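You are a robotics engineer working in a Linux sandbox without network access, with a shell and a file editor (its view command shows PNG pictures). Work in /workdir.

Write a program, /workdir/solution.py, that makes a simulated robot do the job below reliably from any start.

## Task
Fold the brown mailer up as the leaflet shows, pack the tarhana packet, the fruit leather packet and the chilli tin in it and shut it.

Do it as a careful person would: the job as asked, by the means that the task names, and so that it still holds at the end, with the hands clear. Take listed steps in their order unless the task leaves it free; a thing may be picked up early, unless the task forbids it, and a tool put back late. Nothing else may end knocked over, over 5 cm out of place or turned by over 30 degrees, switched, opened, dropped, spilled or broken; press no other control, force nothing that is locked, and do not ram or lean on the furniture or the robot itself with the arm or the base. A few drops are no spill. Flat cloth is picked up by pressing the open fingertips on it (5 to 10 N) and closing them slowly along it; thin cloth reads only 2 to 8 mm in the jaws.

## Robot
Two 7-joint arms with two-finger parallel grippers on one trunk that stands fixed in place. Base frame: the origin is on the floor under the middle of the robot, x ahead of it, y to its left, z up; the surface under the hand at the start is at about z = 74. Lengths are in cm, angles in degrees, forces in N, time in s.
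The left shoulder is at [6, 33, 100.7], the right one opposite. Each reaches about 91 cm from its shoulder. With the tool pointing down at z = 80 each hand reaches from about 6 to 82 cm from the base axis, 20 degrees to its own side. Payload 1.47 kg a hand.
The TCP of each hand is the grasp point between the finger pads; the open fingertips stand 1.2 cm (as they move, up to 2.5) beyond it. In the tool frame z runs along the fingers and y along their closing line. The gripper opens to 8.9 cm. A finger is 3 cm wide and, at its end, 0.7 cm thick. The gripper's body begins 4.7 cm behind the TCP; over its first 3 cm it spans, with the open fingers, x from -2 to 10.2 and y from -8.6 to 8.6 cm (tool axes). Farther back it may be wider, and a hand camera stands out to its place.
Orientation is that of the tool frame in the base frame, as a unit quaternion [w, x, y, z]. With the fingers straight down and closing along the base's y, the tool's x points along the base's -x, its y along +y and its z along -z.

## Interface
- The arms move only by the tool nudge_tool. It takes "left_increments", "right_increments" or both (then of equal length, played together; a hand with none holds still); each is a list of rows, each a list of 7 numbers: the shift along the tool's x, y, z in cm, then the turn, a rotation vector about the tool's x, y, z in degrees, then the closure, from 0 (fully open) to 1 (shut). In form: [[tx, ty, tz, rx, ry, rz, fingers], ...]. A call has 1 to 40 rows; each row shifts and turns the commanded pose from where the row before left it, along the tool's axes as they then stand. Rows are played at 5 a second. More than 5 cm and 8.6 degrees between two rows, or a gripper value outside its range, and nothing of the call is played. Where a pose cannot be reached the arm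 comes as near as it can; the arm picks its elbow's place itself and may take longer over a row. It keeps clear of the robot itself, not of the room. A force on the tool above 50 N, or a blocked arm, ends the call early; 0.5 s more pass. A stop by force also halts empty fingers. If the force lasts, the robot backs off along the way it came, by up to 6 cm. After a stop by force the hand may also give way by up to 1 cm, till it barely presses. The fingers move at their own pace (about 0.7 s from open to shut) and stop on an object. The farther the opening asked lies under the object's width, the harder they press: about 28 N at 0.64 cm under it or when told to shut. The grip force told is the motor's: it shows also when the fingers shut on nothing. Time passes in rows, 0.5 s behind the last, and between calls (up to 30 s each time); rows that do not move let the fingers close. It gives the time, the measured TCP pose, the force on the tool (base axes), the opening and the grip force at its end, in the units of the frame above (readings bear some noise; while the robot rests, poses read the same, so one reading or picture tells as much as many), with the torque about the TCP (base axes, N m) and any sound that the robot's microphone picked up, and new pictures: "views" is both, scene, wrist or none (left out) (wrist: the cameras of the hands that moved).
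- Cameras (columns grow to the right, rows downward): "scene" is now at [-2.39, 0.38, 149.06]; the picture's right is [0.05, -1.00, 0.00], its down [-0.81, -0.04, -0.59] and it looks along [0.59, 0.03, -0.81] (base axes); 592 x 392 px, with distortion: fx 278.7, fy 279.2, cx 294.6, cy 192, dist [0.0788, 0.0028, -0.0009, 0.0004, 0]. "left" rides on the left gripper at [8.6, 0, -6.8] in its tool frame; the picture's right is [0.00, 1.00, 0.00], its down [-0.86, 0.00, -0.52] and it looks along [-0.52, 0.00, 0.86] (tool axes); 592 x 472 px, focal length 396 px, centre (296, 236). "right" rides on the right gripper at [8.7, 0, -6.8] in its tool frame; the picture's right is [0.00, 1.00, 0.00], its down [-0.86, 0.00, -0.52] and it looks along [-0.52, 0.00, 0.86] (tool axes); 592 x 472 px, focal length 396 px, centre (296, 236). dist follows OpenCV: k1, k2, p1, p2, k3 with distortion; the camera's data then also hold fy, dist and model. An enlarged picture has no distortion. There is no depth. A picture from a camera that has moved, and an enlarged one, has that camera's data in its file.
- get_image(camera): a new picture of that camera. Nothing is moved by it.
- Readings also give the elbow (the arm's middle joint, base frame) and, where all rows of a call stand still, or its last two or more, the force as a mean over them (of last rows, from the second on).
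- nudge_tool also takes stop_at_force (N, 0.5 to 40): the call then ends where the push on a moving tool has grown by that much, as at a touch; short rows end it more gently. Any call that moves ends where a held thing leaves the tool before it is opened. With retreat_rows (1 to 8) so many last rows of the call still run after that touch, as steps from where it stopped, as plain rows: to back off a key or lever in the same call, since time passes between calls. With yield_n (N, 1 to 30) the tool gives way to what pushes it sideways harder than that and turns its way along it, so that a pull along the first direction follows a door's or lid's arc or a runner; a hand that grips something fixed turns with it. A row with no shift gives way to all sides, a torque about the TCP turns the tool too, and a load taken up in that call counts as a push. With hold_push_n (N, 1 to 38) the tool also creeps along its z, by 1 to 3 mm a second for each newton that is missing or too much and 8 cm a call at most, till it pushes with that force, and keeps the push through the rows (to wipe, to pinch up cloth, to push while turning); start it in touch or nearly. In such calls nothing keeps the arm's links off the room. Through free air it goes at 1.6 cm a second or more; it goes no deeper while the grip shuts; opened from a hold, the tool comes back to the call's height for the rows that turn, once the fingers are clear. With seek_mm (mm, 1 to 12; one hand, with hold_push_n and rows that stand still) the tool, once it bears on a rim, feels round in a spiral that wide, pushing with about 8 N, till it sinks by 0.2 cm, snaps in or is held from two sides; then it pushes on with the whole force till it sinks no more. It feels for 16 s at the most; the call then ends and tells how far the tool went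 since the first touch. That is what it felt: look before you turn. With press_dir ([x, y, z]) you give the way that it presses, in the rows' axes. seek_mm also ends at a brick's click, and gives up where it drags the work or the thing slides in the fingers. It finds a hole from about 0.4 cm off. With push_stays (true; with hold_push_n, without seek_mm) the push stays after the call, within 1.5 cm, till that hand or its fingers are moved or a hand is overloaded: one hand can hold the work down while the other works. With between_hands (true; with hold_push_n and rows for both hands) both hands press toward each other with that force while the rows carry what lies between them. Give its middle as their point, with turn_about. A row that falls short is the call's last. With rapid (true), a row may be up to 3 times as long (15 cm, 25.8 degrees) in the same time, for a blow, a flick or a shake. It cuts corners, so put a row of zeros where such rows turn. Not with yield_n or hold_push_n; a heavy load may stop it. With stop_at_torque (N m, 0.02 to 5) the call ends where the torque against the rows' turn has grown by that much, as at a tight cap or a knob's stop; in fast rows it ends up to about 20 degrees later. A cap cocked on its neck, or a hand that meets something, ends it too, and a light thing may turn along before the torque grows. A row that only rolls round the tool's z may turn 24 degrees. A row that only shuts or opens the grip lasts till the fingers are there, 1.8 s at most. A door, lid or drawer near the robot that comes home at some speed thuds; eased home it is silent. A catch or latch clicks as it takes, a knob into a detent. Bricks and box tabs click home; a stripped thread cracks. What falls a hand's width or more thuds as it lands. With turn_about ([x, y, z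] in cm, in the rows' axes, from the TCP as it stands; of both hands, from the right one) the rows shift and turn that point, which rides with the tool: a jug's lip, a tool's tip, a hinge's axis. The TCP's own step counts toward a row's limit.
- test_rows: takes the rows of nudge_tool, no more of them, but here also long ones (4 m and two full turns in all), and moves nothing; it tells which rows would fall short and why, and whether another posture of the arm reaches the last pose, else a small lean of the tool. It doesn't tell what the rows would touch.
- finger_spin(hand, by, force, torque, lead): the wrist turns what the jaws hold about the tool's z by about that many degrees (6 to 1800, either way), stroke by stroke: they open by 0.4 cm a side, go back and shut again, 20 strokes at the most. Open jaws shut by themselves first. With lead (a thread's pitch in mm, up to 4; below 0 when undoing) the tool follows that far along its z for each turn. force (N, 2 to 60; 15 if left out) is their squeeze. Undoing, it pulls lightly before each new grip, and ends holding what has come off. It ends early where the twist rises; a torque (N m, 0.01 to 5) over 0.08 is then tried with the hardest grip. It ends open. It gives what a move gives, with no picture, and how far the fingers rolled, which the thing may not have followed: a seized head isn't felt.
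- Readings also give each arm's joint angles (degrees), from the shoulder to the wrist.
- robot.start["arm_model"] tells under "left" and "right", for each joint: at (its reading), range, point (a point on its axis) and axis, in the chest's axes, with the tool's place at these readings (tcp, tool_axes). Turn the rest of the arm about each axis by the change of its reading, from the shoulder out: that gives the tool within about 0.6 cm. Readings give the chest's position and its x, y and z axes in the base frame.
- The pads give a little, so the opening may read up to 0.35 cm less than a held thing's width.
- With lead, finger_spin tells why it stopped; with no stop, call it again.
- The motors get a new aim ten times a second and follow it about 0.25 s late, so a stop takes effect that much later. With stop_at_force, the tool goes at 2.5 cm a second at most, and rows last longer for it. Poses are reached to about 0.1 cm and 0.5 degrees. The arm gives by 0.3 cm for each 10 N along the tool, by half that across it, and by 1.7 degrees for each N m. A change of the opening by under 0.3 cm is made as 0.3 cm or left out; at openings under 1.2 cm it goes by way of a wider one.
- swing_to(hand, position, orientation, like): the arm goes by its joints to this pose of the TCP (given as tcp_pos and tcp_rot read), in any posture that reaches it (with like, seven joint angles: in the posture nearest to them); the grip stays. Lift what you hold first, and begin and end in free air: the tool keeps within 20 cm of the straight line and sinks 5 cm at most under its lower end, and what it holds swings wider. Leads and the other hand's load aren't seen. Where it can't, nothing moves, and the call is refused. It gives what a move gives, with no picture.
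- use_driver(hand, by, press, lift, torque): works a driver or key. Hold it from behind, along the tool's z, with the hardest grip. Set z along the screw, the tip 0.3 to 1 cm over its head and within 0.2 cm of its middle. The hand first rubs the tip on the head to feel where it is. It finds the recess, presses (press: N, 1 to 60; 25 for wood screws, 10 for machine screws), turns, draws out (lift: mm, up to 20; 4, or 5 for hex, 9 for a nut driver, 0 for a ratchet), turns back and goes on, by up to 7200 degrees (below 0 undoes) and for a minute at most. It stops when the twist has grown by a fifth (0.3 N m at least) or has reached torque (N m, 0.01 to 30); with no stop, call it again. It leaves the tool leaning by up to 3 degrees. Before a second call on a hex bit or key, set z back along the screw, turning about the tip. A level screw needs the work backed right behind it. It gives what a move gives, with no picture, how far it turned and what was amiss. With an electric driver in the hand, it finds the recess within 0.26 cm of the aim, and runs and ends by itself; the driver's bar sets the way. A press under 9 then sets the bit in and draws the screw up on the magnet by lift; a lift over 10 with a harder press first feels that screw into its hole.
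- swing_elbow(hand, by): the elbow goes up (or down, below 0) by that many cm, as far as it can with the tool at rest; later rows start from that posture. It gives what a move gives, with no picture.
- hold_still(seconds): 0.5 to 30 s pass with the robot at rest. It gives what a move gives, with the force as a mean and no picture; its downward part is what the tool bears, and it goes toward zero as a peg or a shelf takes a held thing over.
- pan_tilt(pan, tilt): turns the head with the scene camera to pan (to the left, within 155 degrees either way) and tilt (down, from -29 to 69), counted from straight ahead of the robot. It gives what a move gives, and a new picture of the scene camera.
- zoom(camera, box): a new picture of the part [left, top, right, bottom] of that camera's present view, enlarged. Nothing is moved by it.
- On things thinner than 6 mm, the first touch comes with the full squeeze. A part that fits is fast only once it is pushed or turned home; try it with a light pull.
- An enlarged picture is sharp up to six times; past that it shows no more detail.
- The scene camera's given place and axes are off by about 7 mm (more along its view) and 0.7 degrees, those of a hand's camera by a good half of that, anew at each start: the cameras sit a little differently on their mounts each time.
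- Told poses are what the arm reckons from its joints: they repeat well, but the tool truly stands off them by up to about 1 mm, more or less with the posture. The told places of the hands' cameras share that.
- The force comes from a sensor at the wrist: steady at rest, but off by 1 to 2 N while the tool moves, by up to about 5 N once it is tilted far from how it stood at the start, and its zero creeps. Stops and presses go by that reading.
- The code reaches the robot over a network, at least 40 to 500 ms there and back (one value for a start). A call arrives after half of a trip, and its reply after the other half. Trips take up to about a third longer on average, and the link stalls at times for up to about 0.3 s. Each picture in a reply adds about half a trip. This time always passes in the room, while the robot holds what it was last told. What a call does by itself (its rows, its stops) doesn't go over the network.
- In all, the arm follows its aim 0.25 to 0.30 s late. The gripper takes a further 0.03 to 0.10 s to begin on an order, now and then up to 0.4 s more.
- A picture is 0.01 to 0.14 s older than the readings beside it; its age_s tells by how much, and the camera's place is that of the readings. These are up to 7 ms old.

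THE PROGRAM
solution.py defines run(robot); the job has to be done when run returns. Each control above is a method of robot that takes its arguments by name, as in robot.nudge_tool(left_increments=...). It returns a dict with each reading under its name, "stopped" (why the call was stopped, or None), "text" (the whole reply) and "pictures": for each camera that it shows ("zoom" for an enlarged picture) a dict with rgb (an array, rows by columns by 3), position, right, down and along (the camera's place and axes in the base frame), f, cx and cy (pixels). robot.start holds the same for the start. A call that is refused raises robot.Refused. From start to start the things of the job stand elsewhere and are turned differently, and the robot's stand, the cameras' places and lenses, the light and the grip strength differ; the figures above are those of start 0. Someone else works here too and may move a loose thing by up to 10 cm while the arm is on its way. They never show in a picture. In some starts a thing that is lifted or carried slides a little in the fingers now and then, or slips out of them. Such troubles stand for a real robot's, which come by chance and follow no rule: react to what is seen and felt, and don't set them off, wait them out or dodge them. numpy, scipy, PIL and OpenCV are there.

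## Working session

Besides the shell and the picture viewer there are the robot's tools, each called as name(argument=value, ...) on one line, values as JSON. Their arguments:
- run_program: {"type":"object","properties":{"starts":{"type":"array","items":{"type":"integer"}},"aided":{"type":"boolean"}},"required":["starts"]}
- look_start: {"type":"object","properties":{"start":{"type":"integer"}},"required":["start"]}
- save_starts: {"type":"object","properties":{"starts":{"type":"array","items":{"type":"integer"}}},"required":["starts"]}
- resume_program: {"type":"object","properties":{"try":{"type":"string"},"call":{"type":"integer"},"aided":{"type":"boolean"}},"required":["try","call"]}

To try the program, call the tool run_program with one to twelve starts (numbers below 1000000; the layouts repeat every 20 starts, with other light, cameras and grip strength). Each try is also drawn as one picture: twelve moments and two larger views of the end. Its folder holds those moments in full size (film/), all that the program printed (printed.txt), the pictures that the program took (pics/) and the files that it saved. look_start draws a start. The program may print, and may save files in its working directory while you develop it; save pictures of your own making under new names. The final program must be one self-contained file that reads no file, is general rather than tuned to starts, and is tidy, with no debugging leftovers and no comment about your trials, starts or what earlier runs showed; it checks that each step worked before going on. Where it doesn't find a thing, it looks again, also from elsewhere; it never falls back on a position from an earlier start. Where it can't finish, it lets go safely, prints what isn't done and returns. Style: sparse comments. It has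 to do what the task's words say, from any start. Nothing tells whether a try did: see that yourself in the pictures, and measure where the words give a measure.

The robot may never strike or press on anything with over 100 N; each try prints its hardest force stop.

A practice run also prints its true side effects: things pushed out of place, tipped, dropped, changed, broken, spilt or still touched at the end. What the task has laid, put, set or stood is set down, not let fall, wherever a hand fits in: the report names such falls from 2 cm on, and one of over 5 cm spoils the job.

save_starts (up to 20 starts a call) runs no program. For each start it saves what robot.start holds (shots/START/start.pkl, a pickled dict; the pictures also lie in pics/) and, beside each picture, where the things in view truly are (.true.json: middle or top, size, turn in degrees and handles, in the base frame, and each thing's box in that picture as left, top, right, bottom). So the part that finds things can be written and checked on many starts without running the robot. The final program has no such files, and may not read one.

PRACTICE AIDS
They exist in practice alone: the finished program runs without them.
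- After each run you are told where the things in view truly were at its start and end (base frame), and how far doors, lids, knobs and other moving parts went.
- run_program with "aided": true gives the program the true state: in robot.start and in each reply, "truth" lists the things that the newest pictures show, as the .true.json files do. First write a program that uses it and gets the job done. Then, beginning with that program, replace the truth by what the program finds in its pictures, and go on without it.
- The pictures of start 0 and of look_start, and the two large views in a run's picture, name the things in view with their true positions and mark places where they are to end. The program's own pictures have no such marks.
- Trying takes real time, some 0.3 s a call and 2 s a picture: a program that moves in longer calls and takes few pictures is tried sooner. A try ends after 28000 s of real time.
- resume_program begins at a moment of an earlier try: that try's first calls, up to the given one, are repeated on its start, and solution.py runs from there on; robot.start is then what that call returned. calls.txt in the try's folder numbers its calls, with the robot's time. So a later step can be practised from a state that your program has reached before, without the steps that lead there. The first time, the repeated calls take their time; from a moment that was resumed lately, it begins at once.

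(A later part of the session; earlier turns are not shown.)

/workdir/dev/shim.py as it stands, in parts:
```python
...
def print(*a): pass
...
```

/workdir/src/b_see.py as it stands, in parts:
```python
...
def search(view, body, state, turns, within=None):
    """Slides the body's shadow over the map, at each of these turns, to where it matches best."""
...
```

```bash
cd /workdir && python3 dev/sim.py 44,56 0 3 15
```

```text
x 44.0 y 0.0
  fold up the back wall pinch_front              l J4 149 J5  -30.. -19 J6   20..  26 J7  150.. 163 err 0.0 jump 6
  roll in the right wall roll_in.ready            r J4 142 J5   14..  53 J6   46..  77 J7 -168.. 151 err 0.0 jump 6
  roll in the right wall roll_in                  r J4 146 J5   -4..  21 J6   26..  43 J7 -171..-144 err 0.0 jump 4
  roll in the right wall fold_side.retire         r J4 131 J5   -1..   1 J6   49..  68 J7 -165..-150 err 0.0 jump 7
  roll in the left wall pinch_front.ready        r J4 152 J5   -1..  20 J6   23..  68 J7 -165.. 115 err 0.0 jump 7
  roll in the left wall roll_in.ready            l J4 142 J5   14..  53 J6   46..  77 J7 -168.. 151 err 0.0 jump 6
  roll in the left wall roll_in                  l J4 146 J5   -4..  21 J6   26..  43 J7 -171..-144 err 0.0 jump 4
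  roll in the left wall fold_side.retire         l J4 131 J5   -1..   1 J6   49..  68 J7 -165..-150 err 0.0 jump 7
  fold the right wing fold_wing.ready          l J4 135 J5   -1..  30 J6   56..  68 J7 -165.. -83 err 0.0 jump 5
x 56.0 y 0.0
  roll in the right wall roll_in.ready            r J4 121 J5   13..  51 J6   49..  75 J7 -170.. 153 err 0.0 jump 5
  roll in the right wall roll_in                  r J4 123 J5   -1..  17 J6   34..  49 J7 -171..-152 err 0.0 jump 3
  roll in the right wall fold_side.retire         r J4 113 J5   -0..   0 J6   54..  68 J7 -169..-156 err 0.0 jump 5
  roll in the left wall pinch_front.ready        r J4 134 J5   -0..  13 J6   28..  68 J7 -169.. 112 err 0.0 jump 5
  roll in the left wall roll_in.ready            l J4 121 J5   13..  51 J6   49..  75 J7 -170.. 153 err 0.0 jump 5
  roll in the left wall roll_in                  l J4 123 J5   -1..  17 J6   34..  49 J7 -171..-152 err 0.0 jump 3
  roll in the left wall fold_side.retire         l J4 113 J5   -0..   0 J6   54..  68 J7 -169..-156 err 0.0 jump 5
  fold the right wing fold_wing.ready          l J4 117 J5   -0..  28 J6   60..  68 J7 -169.. -83 err 0.0 jump 4
```

run_program(starts=[11,16,12,13,9,4,7,15], aided=true)

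```text
start 11: the program ran to its end; ended at 1141 s after 608 calls; force stops 0; side effects: none; picture: runs/052_start11/film.png
truly, at the start (base frame, cm): brown mailer middle [66.7, 9.8, 74.1], turned 65.0 degrees; tarhana packet middle [62.8, 37.6, 75.4], turned -151.0 degrees; brown mailer inside top [66.3, 9.9, 74.3], turned 65.0 degrees; fruit leather packet middle [83.5, 41.2, 75.0], turned 130.0 degrees; chilli tin middle [77.0, -17.3, 75.5], turned 127.0 degrees; brown mailer left inner wall middle [58.9, -6.7, 74.1], turned to 0.0 degrees (shut 90.0, open 0.0); brown mailer left back ear middle [53.7, 2.9, 74.1], turned to 0.0 degrees (shut 90.0, open 0.0); brown mailer left wall top middle [60.2, -4.0, 74.1], turned to 0.0 degrees (shut 90.0, open 0.0); brown mailer left lid wing middle [46.2, 8.2, 74.1], turned to 0.0 degrees (shut 90.0, open 0.0); brown mailer left outer wall middle [61.5, -1.2, 74.1], turned to 0.0 degrees (shut 90.0, open 0.0); brown mailer tuck flap middle [43.2, 20.9, 74.1], turned to -0.0 degrees (shut 90.0, open 0.0); brown mailer right lid wing middle [55.0, 26.6, 74.1], turned to 0.0 degrees (shut 90.0, open 0.0); brown mailer left front ear middle [69.6, -4.6, 74.1], turned to -0.0 degrees (shut 90.0, open 0.0); brown mailer lid middle [50.8, 17.3, 74.1], turned to -0.0 degrees (shut 90.0, open 0.0); brown mailer back wall middle [58.6, 13.6, 74.1], turned to -0.0 degrees (shut 90.0, open 0.0); brown mailer right back ear middle [63.8, 24.1, 74.1], turned to 0.0 degrees (shut 90.0, open 0.0)
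truly, at the end (base frame, cm): brown mailer middle [55.6, 0.2, 74.1], turned -91.0 degrees; brown mailer right wall top middle [55.5, -8.8, 79.7], turned to 83.9 degrees (shut 90.0, open 0.0); brown mailer right outer wall middle [55.5, -9.2, 76.9], turned to 89.5 degrees (shut 90.0, open 0.0); brown mailer right lid wing middle [55.4, -8.0, 77.4], turned to 90.9 degrees (shut 90.0, open 0.0); brown mailer right inner wall middle [55.5, -8.4, 77.0], turned to 95.3 degrees (shut 90.0, open 0.0); brown mailer right front ear middle [52.0, -8.8, 76.8], turned to 89.5 degrees (shut 90.0, open 0.0); brown mailer left wall top middle [55.7, 9.2, 79.7], turned to 88.4 degrees (shut 90.0, open 0.0); brown mailer lid middle [55.7, 0.2, 79.4], turned to 90.9 degrees (shut 90.0, open 0.0); brown mailer left front ear middle [52.3, 9.3, 76.8], turned to 89.5 degrees (shut 90.0, open 0.0); brown mailer left outer wall middle [55.7, 9.5, 76.9], turned to 89.5 degrees (shut 90.0, open 0.0); brown mailer left lid wing middle [55.7, 8.3, 77.4], turned to 93.1 degrees (shut 90.0, open 0.0); brown mailer left inner wall middle [55.7, 8.8, 77.0], turned to 90.9 degrees (shut 90.0, open 0.0); brown mailer back wall middle [61.7, 0.1, 76.9], turned to 91.2 degrees (shut 90.0, open 0.0); brown mailer tuck flap middle [49.7, 0.3, 76.8], turned to 88.6 degrees (shut 90.0, open 0.0); brown mailer front wall middle [49.4, 0.3, 76.9], turned to 89.2 degrees (shut 90.0, open 0.0)
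truly, parts that move: brown mailer left inner wall turns from 90 (shut) to 0 (open) degrees: 0 at the start, 0 to 109.4 on the way, 90.9 at the end; brown mailer left back ear turns from 90 (shut) to 0 (open) degrees: 0 at the start, -78.8 to 140.1 on the way, 89.5 at the end; brown mailer left wall top turns from 90 (shut) to 0 (open) degrees: 0 at the start, 0 to 99.4 on the way, 88.4 at the end; brown mailer left lid wing turns from 90 (shut) to 0 (open) degrees: 0 at the start, 0 to 159 on the way, 93.1 at the end; brown mailer left outer wall turns from 90 (shut) to 0 (open) degrees: 0 at the start, -0.8 to 90.4 on the way, 89.5 at the end; brown mailer tuck flap turns from 90 (shut) to 0 (open) degrees: -0 at the start, -0.4 to 108.1 on the way, 88.6 at the end; brown mailer right lid wing turns from 90 (shut) to 0 (open) degrees: 0 at the start, 0 to 155.8 on the way, 90.9 at the end; brown mailer left front ear turns from 90 (shut) to 0 (open) degrees: -0 at the start, -0 to 147.3 on the way, 89.5 at the end
[608 1140s] END close_lid

start 16: the program ran to its end; ended at 1356 s after 708 calls; force stops 0; side effects: none; picture: runs/052_start16/film.png
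truly, at the start (base frame, cm): brown mailer middle [63.0, -11.8, 74.1], turned 59.0 degrees; tarhana packet middle [51.4, 18.2, 75.4], turned 99.0 degrees; brown mailer inside top [62.6, -11.6, 74.3], turned 59.0 degrees; fruit leather packet middle [68.6, 22.6, 75.0], turned 139.0 degrees; chilli tin middle [64.0, -38.2, 75.5], turned -82.0 degrees; brown mailer left inner wall middle [53.7, -27.5, 74.1], turned to 0.0 degrees (shut 90.0, open 0.0); brown mailer left wall top middle [55.3, -24.9, 74.1], turned to 0.0 degrees (shut 90.0, open 0.0); brown mailer left outer wall middle [56.8, -22.2, 74.1], turned to 0.0 degrees (shut 90.0, open 0.0); brown mailer left back ear middle [49.5, -17.4, 74.1], turned to 0.0 degrees (shut 90.0, open 0.0); brown mailer left front ear middle [64.6, -26.3, 74.1], turned to -0.0 degrees (shut 90.0, open 0.0); brown mailer left lid wing middle [42.5, -11.5, 74.1], turned to 0.0 degrees (shut 90.0, open 0.0); brown mailer back wall middle [55.3, -7.2, 74.1], turned to -0.0 degrees (shut 90.0, open 0.0); brown mailer right lid wing middle [52.9, 6.1, 74.1], turned to 0.0 degrees (shut 90.0, open 0.0); brown mailer tuck flap middle [40.6, 1.5, 74.1], turned to -0.0 degrees (shut 90.0, open 0.0); brown mailer front wall middle [70.6, -16.3, 74.1], turned to 0.0 degrees (shut 90.0, open 0.0); brown mailer lid middle [47.8, -2.8, 74.1], turned to -0.0 degrees (shut 90.0, open 0.0)
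truly, at the end (base frame, cm): brown mailer middle [52.4, -2.4, 74.1], turned -95.0 degrees; brown mailer right wall top middle [51.6, -11.4, 79.7], turned to 87.5 degrees (shut 90.0, open 0.0); brown mailer right outer wall middle [51.6, -11.7, 76.9], turned to 89.5 degrees (shut 90.0, open 0.0); brown mailer right lid wing middle [51.7, -10.5, 77.4], turned to 91.3 degrees (shut 90.0, open 0.0); brown mailer right inner wall middle [51.6, -11.0, 77.0], turned to 91.8 degrees (shut 90.0, open 0.0); brown mailer right front ear middle [48.2, -11.1, 76.8], turned to 89.5 degrees (shut 90.0, open 0.0); brown mailer left wall top middle [53.3, 6.6, 79.7], turned to 85.6 degrees (shut 90.0, open 0.0); brown mailer lid middle [52.5, -2.4, 79.4], turned to 91.4 degrees (shut 90.0, open 0.0); brown mailer left outer wall middle [53.3, 6.9, 76.9], turned to 89.5 degrees (shut 90.0, open 0.0); brown mailer left lid wing middle [53.2, 5.8, 77.4], turned to 90.1 degrees (shut 90.0, open 0.0); brown mailer left inner wall middle [53.2, 6.2, 77.0], turned to 93.6 degrees (shut 90.0, open 0.0); brown mailer back wall middle [58.5, -3.0, 76.9], turned to 90.8 degrees (shut 90.0, open 0.0); brown mailer tuck flap middle [46.6, -1.9, 76.8], turned to 88.1 degrees (shut 90.0, open 0.0); brown mailer front wall middle [46.3, -1.8, 76.9], turned to 89.6 degrees (shut 90.0, open 0.0)
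truly, parts that move: brown mailer left inner wall turns from 90 (shut) to 0 (open) degrees: 0 at the start, 0 to 108.5 on the way, 93.6 at the end; brown mailer left wall top turns from 90 (shut) to 0 (open) degrees: 0 at the start, 0 to 98.4 on the way, 85.6 at the end; brown mailer left outer wall turns from 90 (shut) to 0 (open) degrees: 0 at the start, -0.4 to 90.4 on the way, 89.5 at the end; brown mailer left back ear turns from 90 (shut) to 0 (open) degrees: 0 at the start, -66.5 to 138.4 on the way, 89.5 at the end; brown mailer left front ear turns from 90 (shut) to 0 (open) degrees: -0 at the start, -0.8 to 150.4 on the way, 89.5 at the end; brown mailer left lid wing turns from 90 (shut) to 0 (open) degrees: 0 at the start, 0 to 154.2 on the way, 90.1 at the end; brown mailer back wall turns from 90 (shut) to 0 (open) degrees: -0 at the start, -0 to 158.6 on the way, 90.8 at the end; brown mailer right lid wing turns from 90 (shut) to 0 (open) degrees: 0 at the start, 0 to 156.2 on the way, 91.3 at the end
[552 1120s] FAILED close_lid Stuck('the lid has come open again') 
[604 1198s] FAILED close_lid Stuck('the lid has come open again') 
[656 1278s] FAILED close_lid Stuck('the lid has come open again') 
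[708 1355s] END close_lid

start 12: the program ran to its end; ended at 1113 s after 669 calls; force stops 0; side effects: none; picture: runs/052_start12/film.png
truly, at the start (base frame, cm): brown mailer middle [56.4, -12.8, 74.1], turned -153.0 degrees; tarhana packet middle [69.7, 14.5, 75.4], turned -177.0 degrees; brown mailer inside top [56.5, -13.2, 74.3], turned -153.0 degrees; fruit leather packet middle [52.9, 24.4, 75.0], turned -66.0 degrees; chilli tin middle [49.7, -45.9, 75.5], turned -147.0 degrees; brown mailer right back ear middle [50.0, -26.0, 74.1], turned to 0.0 degrees (shut 90.0, open 0.0); brown mailer right lid wing middle [55.5, -33.3, 74.1], turned to 0.0 degrees (shut 90.0, open 0.0); brown mailer front wall middle [52.3, -4.9, 74.1], turned to 0.0 degrees (shut 90.0, open 0.0); brown mailer right wall top middle [42.9, -19.8, 74.1], turned to 0.0 degrees (shut 90.0, open 0.0); brown mailer right inner wall middle [40.2, -21.2, 74.1], turned to 0.0 degrees (shut 90.0, open 0.0); brown mailer right outer wall middle [45.6, -18.4, 74.1], turned to 0.0 degrees (shut 90.0, open 0.0); brown mailer left front ear middle [62.7, 0.4, 74.1], turned to -0.0 degrees (shut 90.0, open 0.0); brown mailer lid middle [64.5, -28.5, 74.1], turned to -0.0 degrees (shut 90.0, open 0.0); brown mailer back wall middle [60.5, -20.7, 74.1], turned to -0.0 degrees (shut 90.0, open 0.0); brown mailer right front ear middle [41.9, -10.4, 74.1], turned to -0.0 degrees (shut 90.0, open 0.0); brown mailer tuck flap middle [68.3, -35.9, 74.1], turned to -0.0 degrees (shut 90.0, open 0.0)
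truly, at the end (base frame, cm): brown mailer middle [44.2, -1.6, 74.1], turned -95.0 degrees; tarhana packet middle [44.5, -0.8, 75.7], turned -5.0 degrees; chilli tin middle [40.4, -6.2, 75.8], turned 43.0 degrees; brown mailer right wall top middle [43.3, -10.6, 79.7], turned to 88.0 degrees (shut 90.0, open 0.0); brown mailer left wall top middle [45.0, 7.4, 79.7], turned to 88.9 degrees (shut 90.0, open 0.0); brown mailer right lid wing middle [43.0, -9.7, 79.0], turned to 91.8 degrees (shut 90.0, open 0.0); brown mailer left lid wing middle [44.5, 6.6, 79.0], turned to 90.7 degrees (shut 90.0, open 0.0); brown mailer right outer wall middle [43.3, -10.9, 76.9], turned to 89.5 degrees (shut 90.0, open 0.0); brown mailer left front ear middle [41.5, 7.7, 76.8], turned to 89.5 degrees (shut 90.0, open 0.0); brown mailer left outer wall middle [45.0, 7.7, 76.9], turned to 89.5 degrees (shut 90.0, open 0.0); brown mailer right inner wall middle [43.4, -10.2, 77.0], turned to 91.3 degrees (shut 90.0, open 0.0); brown mailer left inner wall middle [44.9, 7.0, 77.0], turned to 90.4 degrees (shut 90.0, open 0.0); brown mailer lid middle [44.3, -1.6, 80.9], turned to 76.4 degrees (shut 90.0, open 0.0); brown mailer tuck flap middle [38.4, -1.1, 79.8], turned to 99.8 degrees (shut 90.0, open 0.0); brown mailer front wall middle [38.0, -1.1, 76.9], turned to 89.7 degrees (shut 90.0, open 0.0); brown mailer back wall middle [50.2, -2.1, 76.9], turned to 91.3 degrees (shut 90.0, open 0.0)
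truly, parts that move: brown mailer right back ear turns from 90 (shut) to 0 (open) degrees: 0 at the start, -61.5 to 145.7 on the way, 89.5 at the end; brown mailer right lid wing turns from 90 (shut) to 0 (open) degrees: 0 at the start, 0 to 157.4 on the way, 91.8 at the end; brown mailer front wall turns from 90 (shut) to 0 (open) degrees: 0 at the start, 0 to 137.4 on the way, 89.7 at the end; brown mailer right wall top turns from 90 (shut) to 0 (open) degrees: 0 at the start, 0 to 98.9 on the way, 88 at the end; brown mailer right inner wall turns from 90 (shut) to 0 (open) degrees: 0 at the start, 0 to 108.3 on the way, 91.3 at the end; brown mailer right outer wall turns from 90 (shut) to 0 (open) degrees: 0 at the start, 0 to 90.5 on the way, 89.5 at the end; brown mailer left front ear turns from 90 (shut) to 0 (open) degrees: -0 at the start, -5.8 to 147.9 on the way, 89.5 at the end; brown mailer lid turns from 90 (shut) to 0 (open) degrees: -0 at the start, -47.3 to 85.2 on the way, 76.4 at the end
[522 926s] FAILED close_lid Stuck('the lid has come open again') 
[574 990s] FAILED close_lid Stuck('the lid has come open again') 
[626 1053s] FAILED close_lid Stuck('the lid has come open again') 
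[666 1110s] FAILED close_lid Stuck('the lid has come open again') 
[669 1113s] END close_lid

start 13: the program ran to its end; ended at 1168 s after 635 calls; force stops 0; side effects: none; picture: runs/052_start13/film.png
truly, at the start (base frame, cm): brown mailer middle [43.0, 0.0, 74.1], turned -96.0 degrees; tarhana packet middle [67.3, 30.7, 75.4], turned 168.0 degrees; brown mailer inside top [43.4, 0.0, 74.3], turned -96.0 degrees; fruit leather packet middle [69.2, 19.2, 75.0], turned 148.0 degrees; chilli tin middle [49.0, -33.4, 75.5], turned -129.0 degrees; brown mailer right lid wing middle [59.7, -11.9, 74.1], turned to 0.0 degrees (shut 90.0, open 0.0); brown mailer right back ear middle [50.6, -12.5, 74.1], turned to 0.0 degrees (shut 90.0, open 0.0); brown mailer right inner wall middle [41.2, -18.1, 74.1], turned to 0.0 degrees (shut 90.0, open 0.0); brown mailer right wall top middle [41.5, -15.1, 74.1], turned to 0.0 degrees (shut 90.0, open 0.0); brown mailer right outer wall middle [41.8, -12.0, 74.1], turned to 0.0 degrees (shut 90.0, open 0.0); brown mailer left inner wall middle [44.8, 18.2, 74.1], turned to 0.0 degrees (shut 90.0, open 0.0); brown mailer left wall top middle [44.5, 15.2, 74.1], turned to 0.0 degrees (shut 90.0, open 0.0); brown mailer left outer wall middle [44.2, 12.1, 74.1], turned to 0.0 degrees (shut 90.0, open 0.0); brown mailer lid middle [60.6, -1.7, 74.1], turned to -0.0 degrees (shut 90.0, open 0.0); brown mailer left front ear middle [35.5, 12.6, 74.1], turned to -0.0 degrees (shut 90.0, open 0.0); brown mailer tuck flap middle [68.9, -2.6, 74.1], turned to -0.0 degrees (shut 90.0, open 0.0)
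truly, at the end (base frame, cm): brown mailer middle [42.9, -0.2, 74.1], turned -95.0 degrees; brown mailer right wall top middle [42.1, -9.2, 79.7], turned to 86.4 degrees (shut 90.0, open 0.0); brown mailer right outer wall middle [42.1, -9.5, 76.9], turned to 89.5 degrees (shut 90.0, open 0.0); brown mailer right lid wing middle [42.2, -8.3, 77.5], turned to 91.9 degrees (shut 90.0, open 0.0); brown mailer right inner wall middle [42.2, -8.8, 77.0], turned to 92.9 degrees (shut 90.0, open 0.0); brown mailer right front ear middle [38.7, -8.9, 76.8], turned to 89.5 degrees (shut 90.0, open 0.0); brown mailer left wall top middle [43.7, 8.8, 79.7], turned to 87.5 degrees (shut 90.0, open 0.0); brown mailer lid middle [43.0, -0.2, 79.6], turned to 90.2 degrees (shut 90.0, open 0.0); brown mailer left outer wall middle [43.7, 9.1, 76.9], turned to 89.5 degrees (shut 90.0, open 0.0); brown mailer left lid wing middle [43.6, 7.9, 77.5], turned to 91.5 degrees (shut 90.0, open 0.0); brown mailer left inner wall middle [43.6, 8.4, 77.0], turned to 91.7 degrees (shut 90.0, open 0.0); brown mailer back wall middle [49.0, -0.7, 76.9], turned to 90.6 degrees (shut 90.0, open 0.0); brown mailer tuck flap middle [37.1, 0.3, 77.1], turned to 89.4 degrees (shut 90.0, open 0.0); brown mailer front wall middle [36.8, 0.3, 76.9], turned to 89.8 degrees (shut 90.0, open 0.0)
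truly, parts that move: brown mailer right lid wing turns from 90 (shut) to 0 (open) degrees: 0 at the start, 0 to 157.6 on the way, 91.9 at the end; brown mailer right back ear turns from 90 (shut) to 0 (open) degrees: 0 at the start, -65.4 to 142.9 on the way, 89.5 at the end; brown mailer right inner wall turns from 90 (shut) to 0 (open) degrees: 0 at the start, 0 to 108.8 on the way, 92.9 at the end; brown mailer right wall top turns from 90 (shut) to 0 (open) degrees: 0 at the start, -0.1 to 95.6 on the way, 86.4 at the end; brown mailer right outer wall turns from 90 (shut) to 0 (open) degrees: 0 at the start, -0.1 to 90.5 on the way, 89.5 at the end; brown mailer left inner wall turns from 90 (shut) to 0 (open) degrees: 0 at the start, 0 to 108.4 on the way, 91.7 at the end; brown mailer left wall top turns from 90 (shut) to 0 (open) degrees: 0 at the start, 0 to 99.4 on the way, 87.5 at the end; brown mailer left outer wall turns from 90 (shut) to 0 (open) degrees: 0 at the start, -0.5 to 90.4 on the way, 89.5 at the end
[263 551s] FAILED fold_side right Stuck('the tabs of the right wall did not click in') 
[530 1017s] FAILED close_lid Stuck('the lid has come open again') 
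[583 1094s] FAILED close_lid Stuck('the lid has come open again') 
[635 1167s] END close_lid

start 9: the program ran to its end; ended at 706 s after 377 calls; force stops 0; side effects: none; picture: runs/052_start9/film.png
truly, at the start (base frame, cm): brown mailer middle [46.3, -6.0, 74.1], turned -75.0 degrees; tarhana packet middle [51.0, 23.7, 75.4], turned 28.0 degrees; brown mailer inside top [46.7, -5.9, 74.3], turned -75.0 degrees; fruit leather packet middle [73.5, 17.0, 75.0], turned 143.0 degrees; chilli tin middle [64.3, -34.0, 75.5], turned 50.0 degrees; brown mailer right front ear middle [40.9, -19.6, 74.1], turned to -0.0 degrees (shut 90.0, open 0.0); brown mailer left inner wall middle [41.5, 11.6, 74.1], turned to 0.0 degrees (shut 90.0, open 0.0); brown mailer left wall top middle [42.3, 8.6, 74.1], turned to 0.0 degrees (shut 90.0, open 0.0); brown mailer left outer wall middle [43.1, 5.7, 74.1], turned to 0.0 degrees (shut 90.0, open 0.0); brown mailer right wall top middle [50.2, -20.7, 74.1], turned to 0.0 degrees (shut 90.0, open 0.0); brown mailer right outer wall middle [49.4, -17.7, 74.1], turned to 0.0 degrees (shut 90.0, open 0.0); brown mailer left back ear middle [51.7, 7.6, 74.1], turned to 0.0 degrees (shut 90.0, open 0.0); brown mailer right inner wall middle [51.0, -23.6, 74.1], turned to 0.0 degrees (shut 90.0, open 0.0); brown mailer front wall middle [37.7, -8.3, 74.1], turned to 0.0 degrees (shut 90.0, open 0.0); brown mailer left front ear middle [34.8, 3.0, 74.1], turned to -0.0 degrees (shut 90.0, open 0.0); brown mailer left lid wing middle [60.8, 8.5, 74.1], turned to 0.0 degrees (shut 90.0, open 0.0)
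truly, at the end (base frame, cm): brown mailer middle [44.2, 0.0, 74.1], turned -90.0 degrees; tarhana packet middle [45.1, 41.1, 75.4], turned 51.0 degrees; brown mailer inside top [44.6, 0.0, 74.3], turned -90.0 degrees; fruit leather packet middle [58.1, 40.7, 75.0], turned 164.0 degrees; chilli tin middle [45.1, -40.9, 75.5], turned 40.0 degrees; brown mailer right lid wing middle [51.8, -10.2, 85.7], turned to -0.2 degrees (shut 90.0, open 0.0); brown mailer left lid wing middle [51.8, 10.3, 85.7], turned to -0.3 degrees (shut 90.0, open 0.0); brown mailer right wall top middle [44.2, -12.8, 78.7], turned to 54.4 degrees (shut 90.0, open 0.0); brown mailer right inner wall middle [44.2, -10.1, 79.7], turned to 61.3 degrees (shut 90.0, open 0.0); brown mailer left inner wall middle [44.1, 18.2, 74.2], turned to 0.0 degrees (shut 90.0, open 0.0); brown mailer right outer wall middle [44.2, -11.1, 76.3], turned to 49.4 degrees (shut 90.0, open 0.0); brown mailer tuck flap middle [52.9, 0.0, 93.9], turned to 0.0 degrees (shut 90.0, open 0.0); brown mailer right front ear middle [40.4, -9.1, 77.1], turned to 86.3 degrees (shut 90.0, open 0.0); brown mailer left wall top middle [44.1, 15.2, 74.2], turned to 0.0 degrees (shut 90.0, open 0.0); brown mailer left front ear middle [40.4, 9.1, 77.1], turned to 88.5 degrees (shut 90.0, open 0.0); brown mailer right back ear middle [48.0, -9.3, 77.1], turned to 83.8 degrees (shut 90.0, open 0.0)
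truly, parts that move: brown mailer right front ear turns from 90 (shut) to 0 (open) degrees: -0 at the start, -11.5 to 148.8 on the way, 86.3 at the end; brown mailer left inner wall turns from 90 (shut) to 0 (open) degrees: 0 at the start, 0 to 0.1 on the way, 0 at the end; brown mailer left wall top turns from 90 (shut) to 0 (open) degrees: 0 at the start, 0 to 0.6 on the way, 0 at the end; brown mailer left outer wall turns from 90 (shut) to 0 (open) degrees: 0 at the start, -0.1 to 1.8 on the way, 0.1 at the end; brown mailer right wall top turns from 90 (shut) to 0 (open) degrees: 0 at the start, -0.1 to 99.1 on the way, 54.4 at the end; brown mailer right outer wall turns from 90 (shut) to 0 (open) degrees: 0 at the start, 0 to 90.5 on the way, 49.4 at the end; brown mailer left back ear turns from 90 (shut) to 0 (open) degrees: 0 at the start, -62.6 to 137.7 on the way, 79.2 at the end; brown mailer right inner wall turns from 90 (shut) to 0 (open) degrees: 0 at the start, -0.1 to 105.3 on the way, 61.3 at the end
[278 530s] FAILED fold_side right Stuck('the tabs of the right wall did not click in') 
[311 593s] FAILED fold_side right Stuck('the tabs of the right wall did not click in') 
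[343 651s] FAILED fold_side right Stuck('the tabs of the right wall did not click in') 
[375 704s] FAILED fold_side right Stuck('the tabs of the right wall did not click in') 
[377 706s] END fold_side right

start 4: the program ran to its end; ended at 1209 s after 704 calls; force stops 0; side effects: none; picture: runs/052_start4/film.png
truly, at the start (base frame, cm): brown mailer middle [57.4, 4.9, 74.1], turned 171.0 degrees; tarhana packet middle [51.7, 36.6, 75.4], turned -52.0 degrees; brown mailer inside top [57.4, 4.5, 74.3], turned 171.0 degrees; fruit leather packet middle [80.2, 19.6, 75.0], turned 71.0 degrees; chilli tin middle [67.1, -29.4, 75.5], turned -154.0 degrees; brown mailer right front ear middle [47.2, 15.4, 74.1], turned to -0.0 degrees (shut 90.0, open 0.0); brown mailer front wall middle [58.8, 13.7, 74.1], turned to 0.0 degrees (shut 90.0, open 0.0); brown mailer right lid wing middle [44.6, -11.1, 74.1], turned to 0.0 degrees (shut 90.0, open 0.0); brown mailer right outer wall middle [45.5, 6.8, 74.1], turned to 0.0 degrees (shut 90.0, open 0.0); brown mailer right wall top middle [42.4, 7.2, 74.1], turned to 0.0 degrees (shut 90.0, open 0.0); brown mailer right inner wall middle [39.4, 7.7, 74.1], turned to 0.0 degrees (shut 90.0, open 0.0); brown mailer right back ear middle [44.5, -2.0, 74.1], turned to 0.0 degrees (shut 90.0, open 0.0); brown mailer lid middle [54.7, -12.5, 74.1], turned to -0.0 degrees (shut 90.0, open 0.0); brown mailer tuck flap middle [53.4, -20.8, 74.1], turned to -0.0 degrees (shut 90.0, open 0.0); brown mailer back wall middle [56.1, -3.9, 74.1], turned to -0.0 degrees (shut 90.0, open 0.0); brown mailer left front ear middle [70.3, 11.8, 74.1], turned to -0.0 degrees (shut 90.0, open 0.0)
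truly, at the end (base frame, cm): brown mailer middle [45.2, -1.1, 74.1], turned -100.0 degrees; tarhana packet middle [46.5, -0.5, 75.7], turned 170.0 degrees; fruit leather packet middle [47.3, 4.3, 75.3], turned 170.0 degrees; brown mailer right lid wing middle [43.7, -9.0, 81.5], turned to 92.3 degrees (shut 90.0, open 0.0); brown mailer left lid wing middle [46.4, 7.0, 81.5], turned to 92.3 degrees (shut 90.0, open 0.0); brown mailer right wall top middle [43.7, -10.0, 79.6], turned to 92.7 degrees (shut 90.0, open 0.0); brown mailer left wall top middle [46.7, 7.8, 79.7], turned to 89.0 degrees (shut 90.0, open 0.0); brown mailer tuck flap middle [39.1, 0.0, 86.9], turned to 23.2 degrees (shut 90.0, open 0.0); brown mailer right outer wall middle [43.7, -10.3, 76.9], turned to 89.5 degrees (shut 90.0, open 0.0); brown mailer left outer wall middle [46.8, 8.2, 76.9], turned to 89.5 degrees (shut 90.0, open 0.0); brown mailer right inner wall middle [43.8, -9.6, 76.9], turned to 86.6 degrees (shut 90.0, open 0.0); brown mailer right front ear middle [40.3, -9.4, 76.8], turned to 89.5 degrees (shut 90.0, open 0.0); brown mailer left inner wall middle [46.7, 7.5, 77.0], turned to 90.2 degrees (shut 90.0, open 0.0); brown mailer lid middle [46.3, -1.2, 83.0], turned to 54.3 degrees (shut 90.0, open 0.0); brown mailer front wall middle [39.1, 0.0, 76.9], turned to 89.6 degrees (shut 90.0, open 0.0); brown mailer back wall middle [51.2, -2.1, 76.9], turned to 91.2 degrees (shut 90.0, open 0.0)
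truly, parts that move: brown mailer right front ear turns from 90 (shut) to 0 (open) degrees: -0 at the start, -10.7 to 149.3 on the way, 89.5 at the end; brown mailer front wall turns from 90 (shut) to 0 (open) degrees: 0 at the start, 0 to 139.8 on the way, 89.6 at the end; brown mailer right lid wing turns from 90 (shut) to 0 (open) degrees: 0 at the start, 0 to 159.7 on the way, 92.3 at the end; brown mailer right outer wall turns from 90 (shut) to 0 (open) degrees: 0 at the start, 0 to 90.5 on the way, 89.5 at the end; brown mailer right wall top turns from 90 (shut) to 0 (open) degrees: 0 at the start, 0 to 98 on the way, 92.7 at the end; brown mailer right inner wall turns from 90 (shut) to 0 (open) degrees: 0 at the start, 0 to 108 on the way, 86.6 at the end; brown mailer right back ear turns from 90 (shut) to 0 (open) degrees: 0 at the start, -63.9 to 146.1 on the way, 89.5 at the end; brown mailer lid turns from 90 (shut) to 0 (open) degrees: -0 at the start, -1.9 to 87.4 on the way, 54.3 at the end
[543 997s] FAILED close_lid Stuck('the lid has come open again') 
[596 1063s] FAILED close_lid Stuck('the lid has come open again') 
[649 1135s] FAILED close_lid Stuck('the lid has come open again') 
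[701 1205s] FAILED close_lid Stuck('the lid has come open again') 
[704 1209s] END close_lid

start 7: the program ran to its end; ended at 1344 s after 665 calls; force stops 2, the hardest at 53 N; side effects: none; picture: runs/052_start7/film.png
truly, at the start (base frame, cm): brown mailer middle [65.5, 9.0, 74.1], turned 30.0 degrees; tarhana packet middle [45.3, 45.0, 75.4], turned 83.0 degrees; brown mailer inside top [65.3, 9.4, 74.3], turned 30.0 degrees; fruit leather packet middle [74.9, 36.5, 75.0], turned 79.0 degrees; chilli tin middle [52.6, -13.7, 75.5], turned -124.0 degrees; brown mailer left inner wall middle [49.6, 0.0, 74.1], turned to 0.0 degrees (shut 90.0, open 0.0); brown mailer left front ear middle [59.6, -4.4, 74.1], turned to -0.0 degrees (shut 90.0, open 0.0); brown mailer left wall top middle [52.3, 1.5, 74.1], turned to 0.0 degrees (shut 90.0, open 0.0); brown mailer left outer wall middle [54.9, 3.0, 74.1], turned to 0.0 degrees (shut 90.0, open 0.0); brown mailer tuck flap middle [52.6, 31.6, 74.1], turned to -0.0 degrees (shut 90.0, open 0.0); brown mailer left back ear middle [51.0, 10.9, 74.1], turned to 0.0 degrees (shut 90.0, open 0.0); brown mailer front wall middle [69.8, 1.3, 74.1], turned to 0.0 degrees (shut 90.0, open 0.0); brown mailer lid middle [56.8, 24.4, 74.1], turned to 0.0 degrees (shut 90.0, open 0.0); brown mailer right lid wing middle [65.6, 29.5, 74.1], turned to 0.0 degrees (shut 90.0, open 0.0); brown mailer left lid wing middle [47.8, 19.5, 74.1], turned to 0.0 degrees (shut 90.0, open 0.0); brown mailer back wall middle [61.1, 16.8, 74.1], turned to -0.0 degrees (shut 90.0, open 0.0)
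truly, at the end (base frame, cm): brown mailer middle [47.8, -0.3, 74.1], turned -90.0 degrees; brown mailer right wall top middle [47.8, -9.4, 79.7], turned to 85.9 degrees (shut 90.0, open 0.0); brown mailer right outer wall middle [47.8, -9.7, 76.9], turned to 89.5 degrees (shut 90.0, open 0.0); brown mailer right lid wing middle [47.7, -8.5, 77.5], turned to 92.2 degrees (shut 90.0, open 0.0); brown mailer right inner wall middle [47.8, -9.0, 77.0], turned to 93.3 degrees (shut 90.0, open 0.0); brown mailer right front ear middle [44.3, -9.3, 76.8], turned to 89.5 degrees (shut 90.0, open 0.0); brown mailer left wall top middle [47.8, 8.7, 79.7], turned to 83.4 degrees (shut 90.0, open 0.0); brown mailer lid middle [47.9, -0.3, 79.5], turned to 90.9 degrees (shut 90.0, open 0.0); brown mailer left outer wall middle [47.8, 9.0, 76.9], turned to 89.5 degrees (shut 90.0, open 0.0); brown mailer left front ear middle [44.4, 8.7, 76.8], turned to 89.5 degrees (shut 90.0, open 0.0); brown mailer left lid wing middle [47.8, 7.8, 77.5], turned to 91.7 degrees (shut 90.0, open 0.0); brown mailer left inner wall middle [47.8, 8.3, 77.0], turned to 95.8 degrees (shut 90.0, open 0.0); brown mailer back wall middle [53.9, -0.3, 76.9], turned to 90.5 degrees (shut 90.0, open 0.0); brown mailer tuck flap middle [41.9, -0.3, 76.9], turned to 88.6 degrees (shut 90.0, open 0.0); brown mailer front wall middle [41.6, -0.3, 76.9], turned to 89.8 degrees (shut 90.0, open 0.0)
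truly, parts that move: brown mailer left inner wall turns from 90 (shut) to 0 (open) degrees: 0 at the start, -14.7 to 107.7 on the way, 95.8 at the end; brown mailer left front ear turns from 90 (shut) to 0 (open) degrees: -0 at the start, -8.8 to 148.4 on the way, 89.5 at the end; brown mailer left wall top turns from 90 (shut) to 0 (open) degrees: 0 at the start, 0 to 118 on the way, 83.4 at the end; brown mailer left outer wall turns from 90 (shut) to 0 (open) degrees: 0 at the start, -0.7 to 90.4 on the way, 89.5 at the end; brown mailer tuck flap turns from 90 (shut) to 0 (open) degrees: -0 at the start, -0 to 110.8 on the way, 88.6 at the end; brown mailer left back ear turns from 90 (shut) to 0 (open) degrees: 0 at the start, -65.1 to 143 on the way, 89.5 at the end; brown mailer front wall turns from 90 (shut) to 0 (open) degrees: 0 at the start, 0 to 138.8 on the way, 89.8 at the end; brown mailer lid turns from 90 (shut) to 0 (open) degrees: 0 at the start, -44.3 to 91 on the way, 90.9 at the end
[338 757s] FAILED fold_side left Stuck('the tabs of the left wall did not click in') 
[354 786s] FAILED fold_side left Stuck('the left hand stopped: stopped in row 8 (left hand): the force on the tool passed i roll_in:1231/move:499
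[376 830s] FAILED fold_side left Stuck('the left hand stopped: stopped in row 9 (left hand): the force on the tool passed i roll_in:1231/move:499
[613 1266s] FAILED close_lid Stuck('the lid has come open again') 
[665 1343s] END close_lid

start 15: the program ran to its end; ended at 1408 s after 718 calls; force stops 0; side effects: none; picture: runs/052_start15/film.png
truly, at the start (base frame, cm): brown mailer middle [70.0, 8.2, 74.1], turned 113.0 degrees; tarhana packet middle [70.6, 31.7, 75.4], turned 161.0 degrees; brown mailer inside top [69.7, 8.0, 74.3], turned 113.0 degrees; fruit leather packet middle [52.2, 22.5, 75.0], turned 52.0 degrees; chilli tin middle [61.2, -33.6, 75.5], turned -119.0 degrees; brown mailer right back ear middle [57.4, 15.6, 74.1], turned to 0.0 degrees (shut 90.0, open 0.0); brown mailer right lid wing middle [49.7, 10.8, 74.1], turned to 0.0 degrees (shut 90.0, open 0.0); brown mailer right inner wall middle [63.0, 25.0, 74.1], turned to 0.0 degrees (shut 90.0, open 0.0); brown mailer right wall top middle [64.2, 22.2, 74.1], turned to 0.0 degrees (shut 90.0, open 0.0); brown mailer right outer wall middle [65.4, 19.4, 74.1], turned to 0.0 degrees (shut 90.0, open 0.0); brown mailer lid middle [53.8, 1.4, 74.1], turned to -0.0 degrees (shut 90.0, open 0.0); brown mailer back wall middle [61.8, 4.8, 74.1], turned to -0.0 degrees (shut 90.0, open 0.0); brown mailer tuck flap middle [46.0, -1.8, 74.1], turned to -0.0 degrees (shut 90.0, open 0.0); brown mailer right front ear middle [73.6, 22.4, 74.1], turned to -0.0 degrees (shut 90.0, open 0.0); brown mailer left lid wing middle [57.6, -8.1, 74.1], turned to 0.0 degrees (shut 90.0, open 0.0); brown mailer front wall middle [78.2, 11.6, 74.1], turned to 0.0 degrees (shut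 90.0, open 0.0)
truly, at the end (base frame, cm): brown mailer middle [38.2, -2.3, 74.1], turned -112.0 degrees; tarhana packet middle [39.2, -1.2, 76.6], turned -22.0 degrees; fruit leather packet middle [40.9, 3.4, 75.3], turned 158.0 degrees; chilli tin middle [34.0, -5.3, 75.8], turned 42.0 degrees; brown mailer right lid wing middle [35.2, -9.8, 82.3], turned to 91.6 degrees (shut 90.0, open 0.0); brown mailer left lid wing middle [41.3, 5.3, 82.3], turned to 90.5 degrees (shut 90.0, open 0.0); brown mailer left wall top middle [41.6, 6.1, 79.7], turned to 87.2 degrees (shut 90.0, open 0.0); brown mailer right wall top middle [34.8, -10.6, 79.7], turned to 85.4 degrees (shut 90.0, open 0.0); brown mailer tuck flap middle [33.5, -0.4, 86.6], turned to 68.6 degrees (shut 90.0, open 0.0); brown mailer left outer wall middle [41.7, 6.4, 76.9], turned to 89.5 degrees (shut 90.0, open 0.0); brown mailer right outer wall middle [34.7, -10.9, 76.9], turned to 89.5 degrees (shut 90.0, open 0.0); brown mailer left inner wall middle [41.4, 5.8, 77.0], turned to 92.0 degrees (shut 90.0, open 0.0); brown mailer lid middle [39.6, -2.8, 83.7], turned to 46.9 degrees (shut 90.0, open 0.0); brown mailer right inner wall middle [34.9, -10.3, 77.0], turned to 93.8 degrees (shut 90.0, open 0.0); brown mailer right front ear middle [31.6, -9.3, 76.7], turned to 89.5 degrees (shut 90.0, open 0.0); brown mailer back wall middle [43.8, -4.5, 76.9], turned to 91.1 degrees (shut 90.0, open 0.0)
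truly, parts that move: brown mailer right back ear turns from 90 (shut) to 0 (open) degrees: 0 at the start, -63.7 to 148.5 on the way, 89.5 at the end; brown mailer right lid wing turns from 90 (shut) to 0 (open) degrees: 0 at the start, 0 to 158.2 on the way, 91.6 at the end; brown mailer right inner wall turns from 90 (shut) to 0 (open) degrees: 0 at the start, 0 to 109.4 on the way, 93.8 at the end; brown mailer right wall top turns from 90 (shut) to 0 (open) degrees: 0 at the start, 0 to 92 on the way, 85.4 at the end; brown mailer right outer wall turns from 90 (shut) to 0 (open) degrees: 0 at the start, 0 to 90.5 on the way, 89.5 at the end; brown mailer lid turns from 90 (shut) to 0 (open) degrees: -0 at the start, -45.5 to 76.8 on the way, 46.9 at the end; brown mailer back wall turns from 90 (shut) to 0 (open) degrees: -0 at the start, -0 to 157.8 on the way, 91.1 at the end; brown mailer tuck flap turns from 90 (shut) to 0 (open) degrees: -0 at the start, -0.4 to 119.4 on the way, 68.6 at the end
[559 1156s] FAILED close_lid Stuck('the lid has come open again') 
[611 1240s] FAILED close_lid Stuck('the lid has come open again') 
[663 1320s] FAILED close_lid Stuck('the lid has come open again') 
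[715 1402s] FAILED close_lid Stuck('the lid has come open again') 
[718 1408s] END close_lid
```

```bash
cd /workdir && cat > dev/lg.py <<'E'
"""lg.py RUN START STAGE [maxlines] : compact log of one stage"""
import sys,re,glob
run,start,stage=sys.argv[1:4]; n=int(sys.argv[4]) if len(sys.argv)>4 else 60; skip=int(sys.argv[5]) if len(sys.argv)>5 else 0
L=open(glob.glob('/workdir/runs/%s_start%s/log.txt'%(run,start))[0]).read().split('\n')
ends=[i for i,l in enumerate(L) if '] ==' in l]
for a,b in zip([-1]+ends,ends):
    if ('== '+stage) in L[b]:
        out=[]
        for l in L[a+1:b+1]:
            if re.search(r'/(ready|retire|rise)\S* [lr] e',l) and 'OFF' not in l: continue
            l=re.sub(r'\[ *-?\d+( +-?\d+){6}\]','',l); l=re.sub(r' +',' ',l); l=re.sub(r' \d+s\]',']',l)
            out.append(l[:170])
        print('\n'.join(out[skip:skip+n]))
E
for s in 11 16 4; do echo "--- $s"; python3 dev/lg.py 052 $s close_lid 28 | cut -c1-130; done
```

```text
--- 11
[572] moved False pose [ 55.6 0.1 -90.4] (B90 lid3) err [-0. -0.1 -0.4] F=90/81 B=91/90 flap=62/58 lw=93/90 rt=84/90
[573] hold_wall/hold/touch l e [-0. 0.1 -0. ] F [0.4 0.9 0.5] o 0.0 22.2 
[574] hold_wall/hold/touch l e [-0. 0. 0.7] F [0.4 0.8 1. ] o 0.0 22.8 
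[575] close_lid/hold_wall/hold l e [ 0. -0.1 0.5] F [-3. 2.3 12.1] o 0.0 22.9 
[576] close_lid r e [ 0. 0.1 -0.1] F [-0.7 -0.2 0.6] o 8.81 0.0 
[578] peek close_lid r B=91 lid=2 flap=62 lw=93 rw=91 M [55.6, 0.2, 74.1] -90.0
[579] close_lid r e [ 0. 0.1 -0.1] F [ 0.7 -0.5 1.7] o 8.85 1.3 
[581] peek close_lid r B=91 lid=48 flap=62 lw=93 rw=91 M [55.6, 0.2, 74.1] -90.0
[582] close_lid r e [-0.1 0.1 -0.1] F [-3.5 -0.6 2. ] o 6.01 1.7 
[584] peek close_lid r lid=70 flap=103 lw=93 rw=91 M [55.6, 0.2, 74.1] -90.0
[585] close_lid r e [ 0.1 0.1 -0. ] F [ 1.5 -1.1 2.5] o 8.07 2.0 
[587] peek close_lid r lid=74 flap=101 lw=93 rw=91 M [55.6, 0.2, 74.1] -91.0
[588] close_lid r e [-0. 0.1 -0. ] F [-0.5 0. 2.4] o 8.03 1.1 
[590] peek close_lid r lid=86 flap=94 lw=93 rw=91 M [55.6, 0.2, 74.1] -91.0
[591] close_lid r e [0.3 0.1 0.3] F [ 1.2 -0.7 7.8] o 8.15 3.3 
[593] peek close_lid r lid=91 flap=89 lw=93 rw=91 M [55.6, 0.2, 74.1] -91.0
[595] close_lid r e [ 0. 0.1 -0.1] F [-0.7 -0.4 0.9] o 8.0 0.0 
[597] peek close_lid r B=91 lid=91 flap=89 lw=93 M [55.6, 0.2, 74.1] -91.0
[598] close_lid l e [ 0.1 -0.1 -0.2] F [0.4 0.8 0.2] o 0.0 21.9 
[600] peek close_lid l lid=91 flap=89 lw=93 rw=91 M [55.6, 0.2, 74.1] -91.0
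[608] locate pose [ 55.5 0.1 -90.9] (B90 lid90) err [-0.1 -0.1 0.1] F=89/81 B=91/90 lid=91/90 lw=93/90 rt=84/90 ri=95/90
[608] == close_lid True pose [ 55.5 0.1 -90.9] (B90 lid90) err [-0.1 -0.1 0.1] F=89/81 B=91/90 lid=91/90 lw=93/90 rt=84/90 ri=95/9
--- 16
[516] moved False pose [ 52.1 -1.1 -93.1] (B87 lid9) err [-0. 0.1 -0.1] F=90/81 B=91/87 lid=3/9 flap=62/58 lt=86/90 li=94/90
[517] hold_wall/hold/touch l e [-0.1 0.1 0. ] F [1.8 2. 0.3] o 0.0 22.8 
[518] hold_wall/hold/touch l e [-0.2 0. 0.7] F [1.5 2.4 0.8] o 0.0 22.4 
[519] close_lid/hold_wall/hold l e [ 0. -0.1 0.6] F [-2.5 3.3 11.4] o 0.0 23.3 
[520] close_lid r e [-0. -0. 0.] F [ 0.8 0.9 -0.2] o 8.81 0.0 
[522] peek close_lid r B=91 lid=3 flap=62 lw=90 rw=91 M [52.1, -1.2, 74.1] -93.0
[523] close_lid r e [ 0. -0. 0.1] F [2.6 1.1 0.1] o 8.83 0.7 
[525] peek close_lid r B=91 lid=43 flap=62 lw=90 rw=91 M [52.1, -1.2, 74.1] -93.0
[526] close_lid r e [-0.1 -0. 0.1] F [-1.8 2.1 2.5] o 5.73 1.8 
[528] peek close_lid r lid=63 flap=108 lw=90 rw=91 M [52.2, -1.3, 74.1] -93.0
[529] close_lid r e [-0. -0. 0.1] F [ 1.8 -0.5 1.3] o 7.89 2.2 
[531] peek close_lid r lid=69 flap=68 lw=90 rw=91 M [51.8, -1.4, 74.1] -94.0
[532] close_lid r e [-0. -0. 0.1] F [2.3 0.7 1.3] o 8.07 1.7 
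[534] peek close_lid r lid=80 flap=63 lw=90 rw=91 M [50.5, -1.5, 74.1] -97.0
[535] close_lid r e [ 0.3 -0.1 0.5] F [ 3.1 -1. 7.9] o 8.23 4.5 
[537] peek close_lid r lid=86 flap=52 lw=90 rw=91 M [50.5, -1.5, 74.1] -97.0
[539] close_lid r e [-0.1 -0. -0. ] F [ 0.4 0.8 -0.8] o 8.05 0.1 
[541] peek close_lid r B=91 lid=53 flap=52 lw=90 rw=91 M [50.5, -1.5, 74.1] -97.0
[542] close_lid l e [0. 0.1 0. ] F [1.6 1.3 0. ] o 0.0 22.2 
[544] peek close_lid l lid=53 flap=52 lw=90 rw=91 M [50.5, -1.5, 74.1] -97.0
[552] locate pose [ 50.4 -1.4 -96.8] (B87 lid55) err [-0.1 0.1 0.2] F=91/81 B=91/87 lid=53/55 flap=52/58 lt=86/90 li=94/90
[552] FAILED close_lid Stuck('the lid has come open again') 
[561] locate pose [ 50.4 -1.4 -96.7] (B87 lid55) err [-0.1 0.1 0.3] F=91/81 B=91/87 lid=53/55 flap=52/58 lt=86/90 li=94/90
[568] moved False pose [ 50.4 -1.4 -96.7] (B87 lid55) err [-0.1 0.1 0.3] F=91/81 B=91/87 lid=53/55 flap=52/58 lt=86/90 li=94/90
[569] hold_wall/hold/touch l e [ 0.2 -0. 0.1] F [ 1. 1.7 -0.3] o 0.0 23.2 
[570] hold_wall/hold/touch l e [ 0.2 -0. 0.7] F [1. 1.7 0. ] o 0.0 22.8 
[571] close_lid/hold_wall/hold l e [ 0. -0.2 0.6] F [-2.1 3.3 11.7] o 0.0 22.7 
[572] close_lid r e [0. 0. 0.1] F [0.6 0.9 0.2] o 8.88 0.1 
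--- 4
[506] moved False pose [ 48.7 -0.3 -90.6] (B83 lid13) err [0.1 0.1 0.4] F=90/81 B=91/83 lid=1/13 rt=93/90
[507] hold_wall/hold/touch l e [0.1 0. 0. ] F [ 0.3 0.9 -0.4] o 0.0 22.8 
[508] hold_wall/hold/touch l e [ 0. -0. 0.7] F [0.6 0.7 0.3] o 0.0 22.6 
[509] close_lid/hold_wall/hold l e [ 0. -0.1 0.5] F [-3.1 1.7 10.8] o 0.0 21.9 
[510] close_lid r e [ 0. -0. 0.1] F [-0.1 -0.3 0.1] o 8.77 0.0 
[512] peek close_lid r B=91 lid=1 flap=57 lw=92 rw=92 M [48.6, -0.4, 74.1] -91.0
[513] close_lid r e [-0. -0. 0.1] F [ 1.5 -0.4 0.6] o 8.81 1.4 
[515] peek close_lid r B=91 lid=38 flap=57 lw=92 rw=92 M [48.6, -0.4, 74.1] -91.0
[516] close_lid r e [-0. 0. 0.3] F [-2.7 0.4 4.4] o 5.4 3.6 
[518] peek close_lid r lid=56 flap=114 lw=92 rw=92 M [48.7, -0.4, 74.1] -91.0
[519] close_lid r e [ 0.5 -0.1 0.3] F [ 5.4 -1. 3.5] o 8.29 7.9 
[521] peek close_lid r lid=59 flap=75 lw=92 rw=92 M [48.6, -0.4, 74.1] -91.0
[522] close_lid r e [ 1.1 -0.1 1.1] F [ 9.4 -3. 11.9] o 8.99 26.7 OFF
[524] peek close_lid r lid=58 flap=60 lw=92 rw=92 M [47.9, -0.5, 74.1] -93.0
[525] close_lid r e [1.3 0. 2.8] F [-1.4 -3. 10.5] o 8.44 10.8 
[527] peek close_lid r lid=55 flap=72 lw=92 rw=92 M [47.6, -0.4, 74.1] -94.0
[529] STOP close_lid stopped in row 4 (right hand): the held thing left the tool; the commanded pose is now the measured one
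[529] close_lid r e [ 0. -0. -3.1] F [ 0. -0.5 -0.3] o 7.96 0.1 
[530] close_lid l e [0.1 0. 0. ] F [ 0.3 0.7 -1.2] o 0.0 22.8 
[530] close_lid r e [-0. -0. 0.] F [ 0.2 -0.2 0.3] o 7.96 0.1 
[532] peek close_lid r B=91 lid=33 flap=65 lw=92 rw=92 M [46.9, -0.7, 74.1] -95.0
[533] close_lid l e [-0.1 0. -0. ] F [ 0.1 0.6 -1.3] o 0.0 22.6 
[535] peek close_lid l B=91 lid=33 flap=65 lw=92 rw=92 M [46.9, -0.7, 74.1] -95.0
[543] locate pose [ 46.9 -0.5 -94.6] (B83 lid45) err [0. 0.2 0.4] lid=33/45 flap=65/58 rt=93/90 ri=86/90
[543] FAILED close_lid Stuck('the lid has come open again') 
[552] locate pose [ 46.9 -0.6 -94.7] (B83 lid45) err [0. 0.1 0.3] lid=33/45 flap=65/58 rt=93/90 ri=86/90
[559] moved False pose [ 46.9 -0.6 -94.7] (B83 lid45) err [0. 0.1 0.3] F=90/81 B=91/83 lid=33/45 flap=65/58 rt=93/90
[560] hold_wall/hold/touch l e [-0. 0. 0.1] F [ 0.3 0.9 -0.8] o 0.0 23.0 
```

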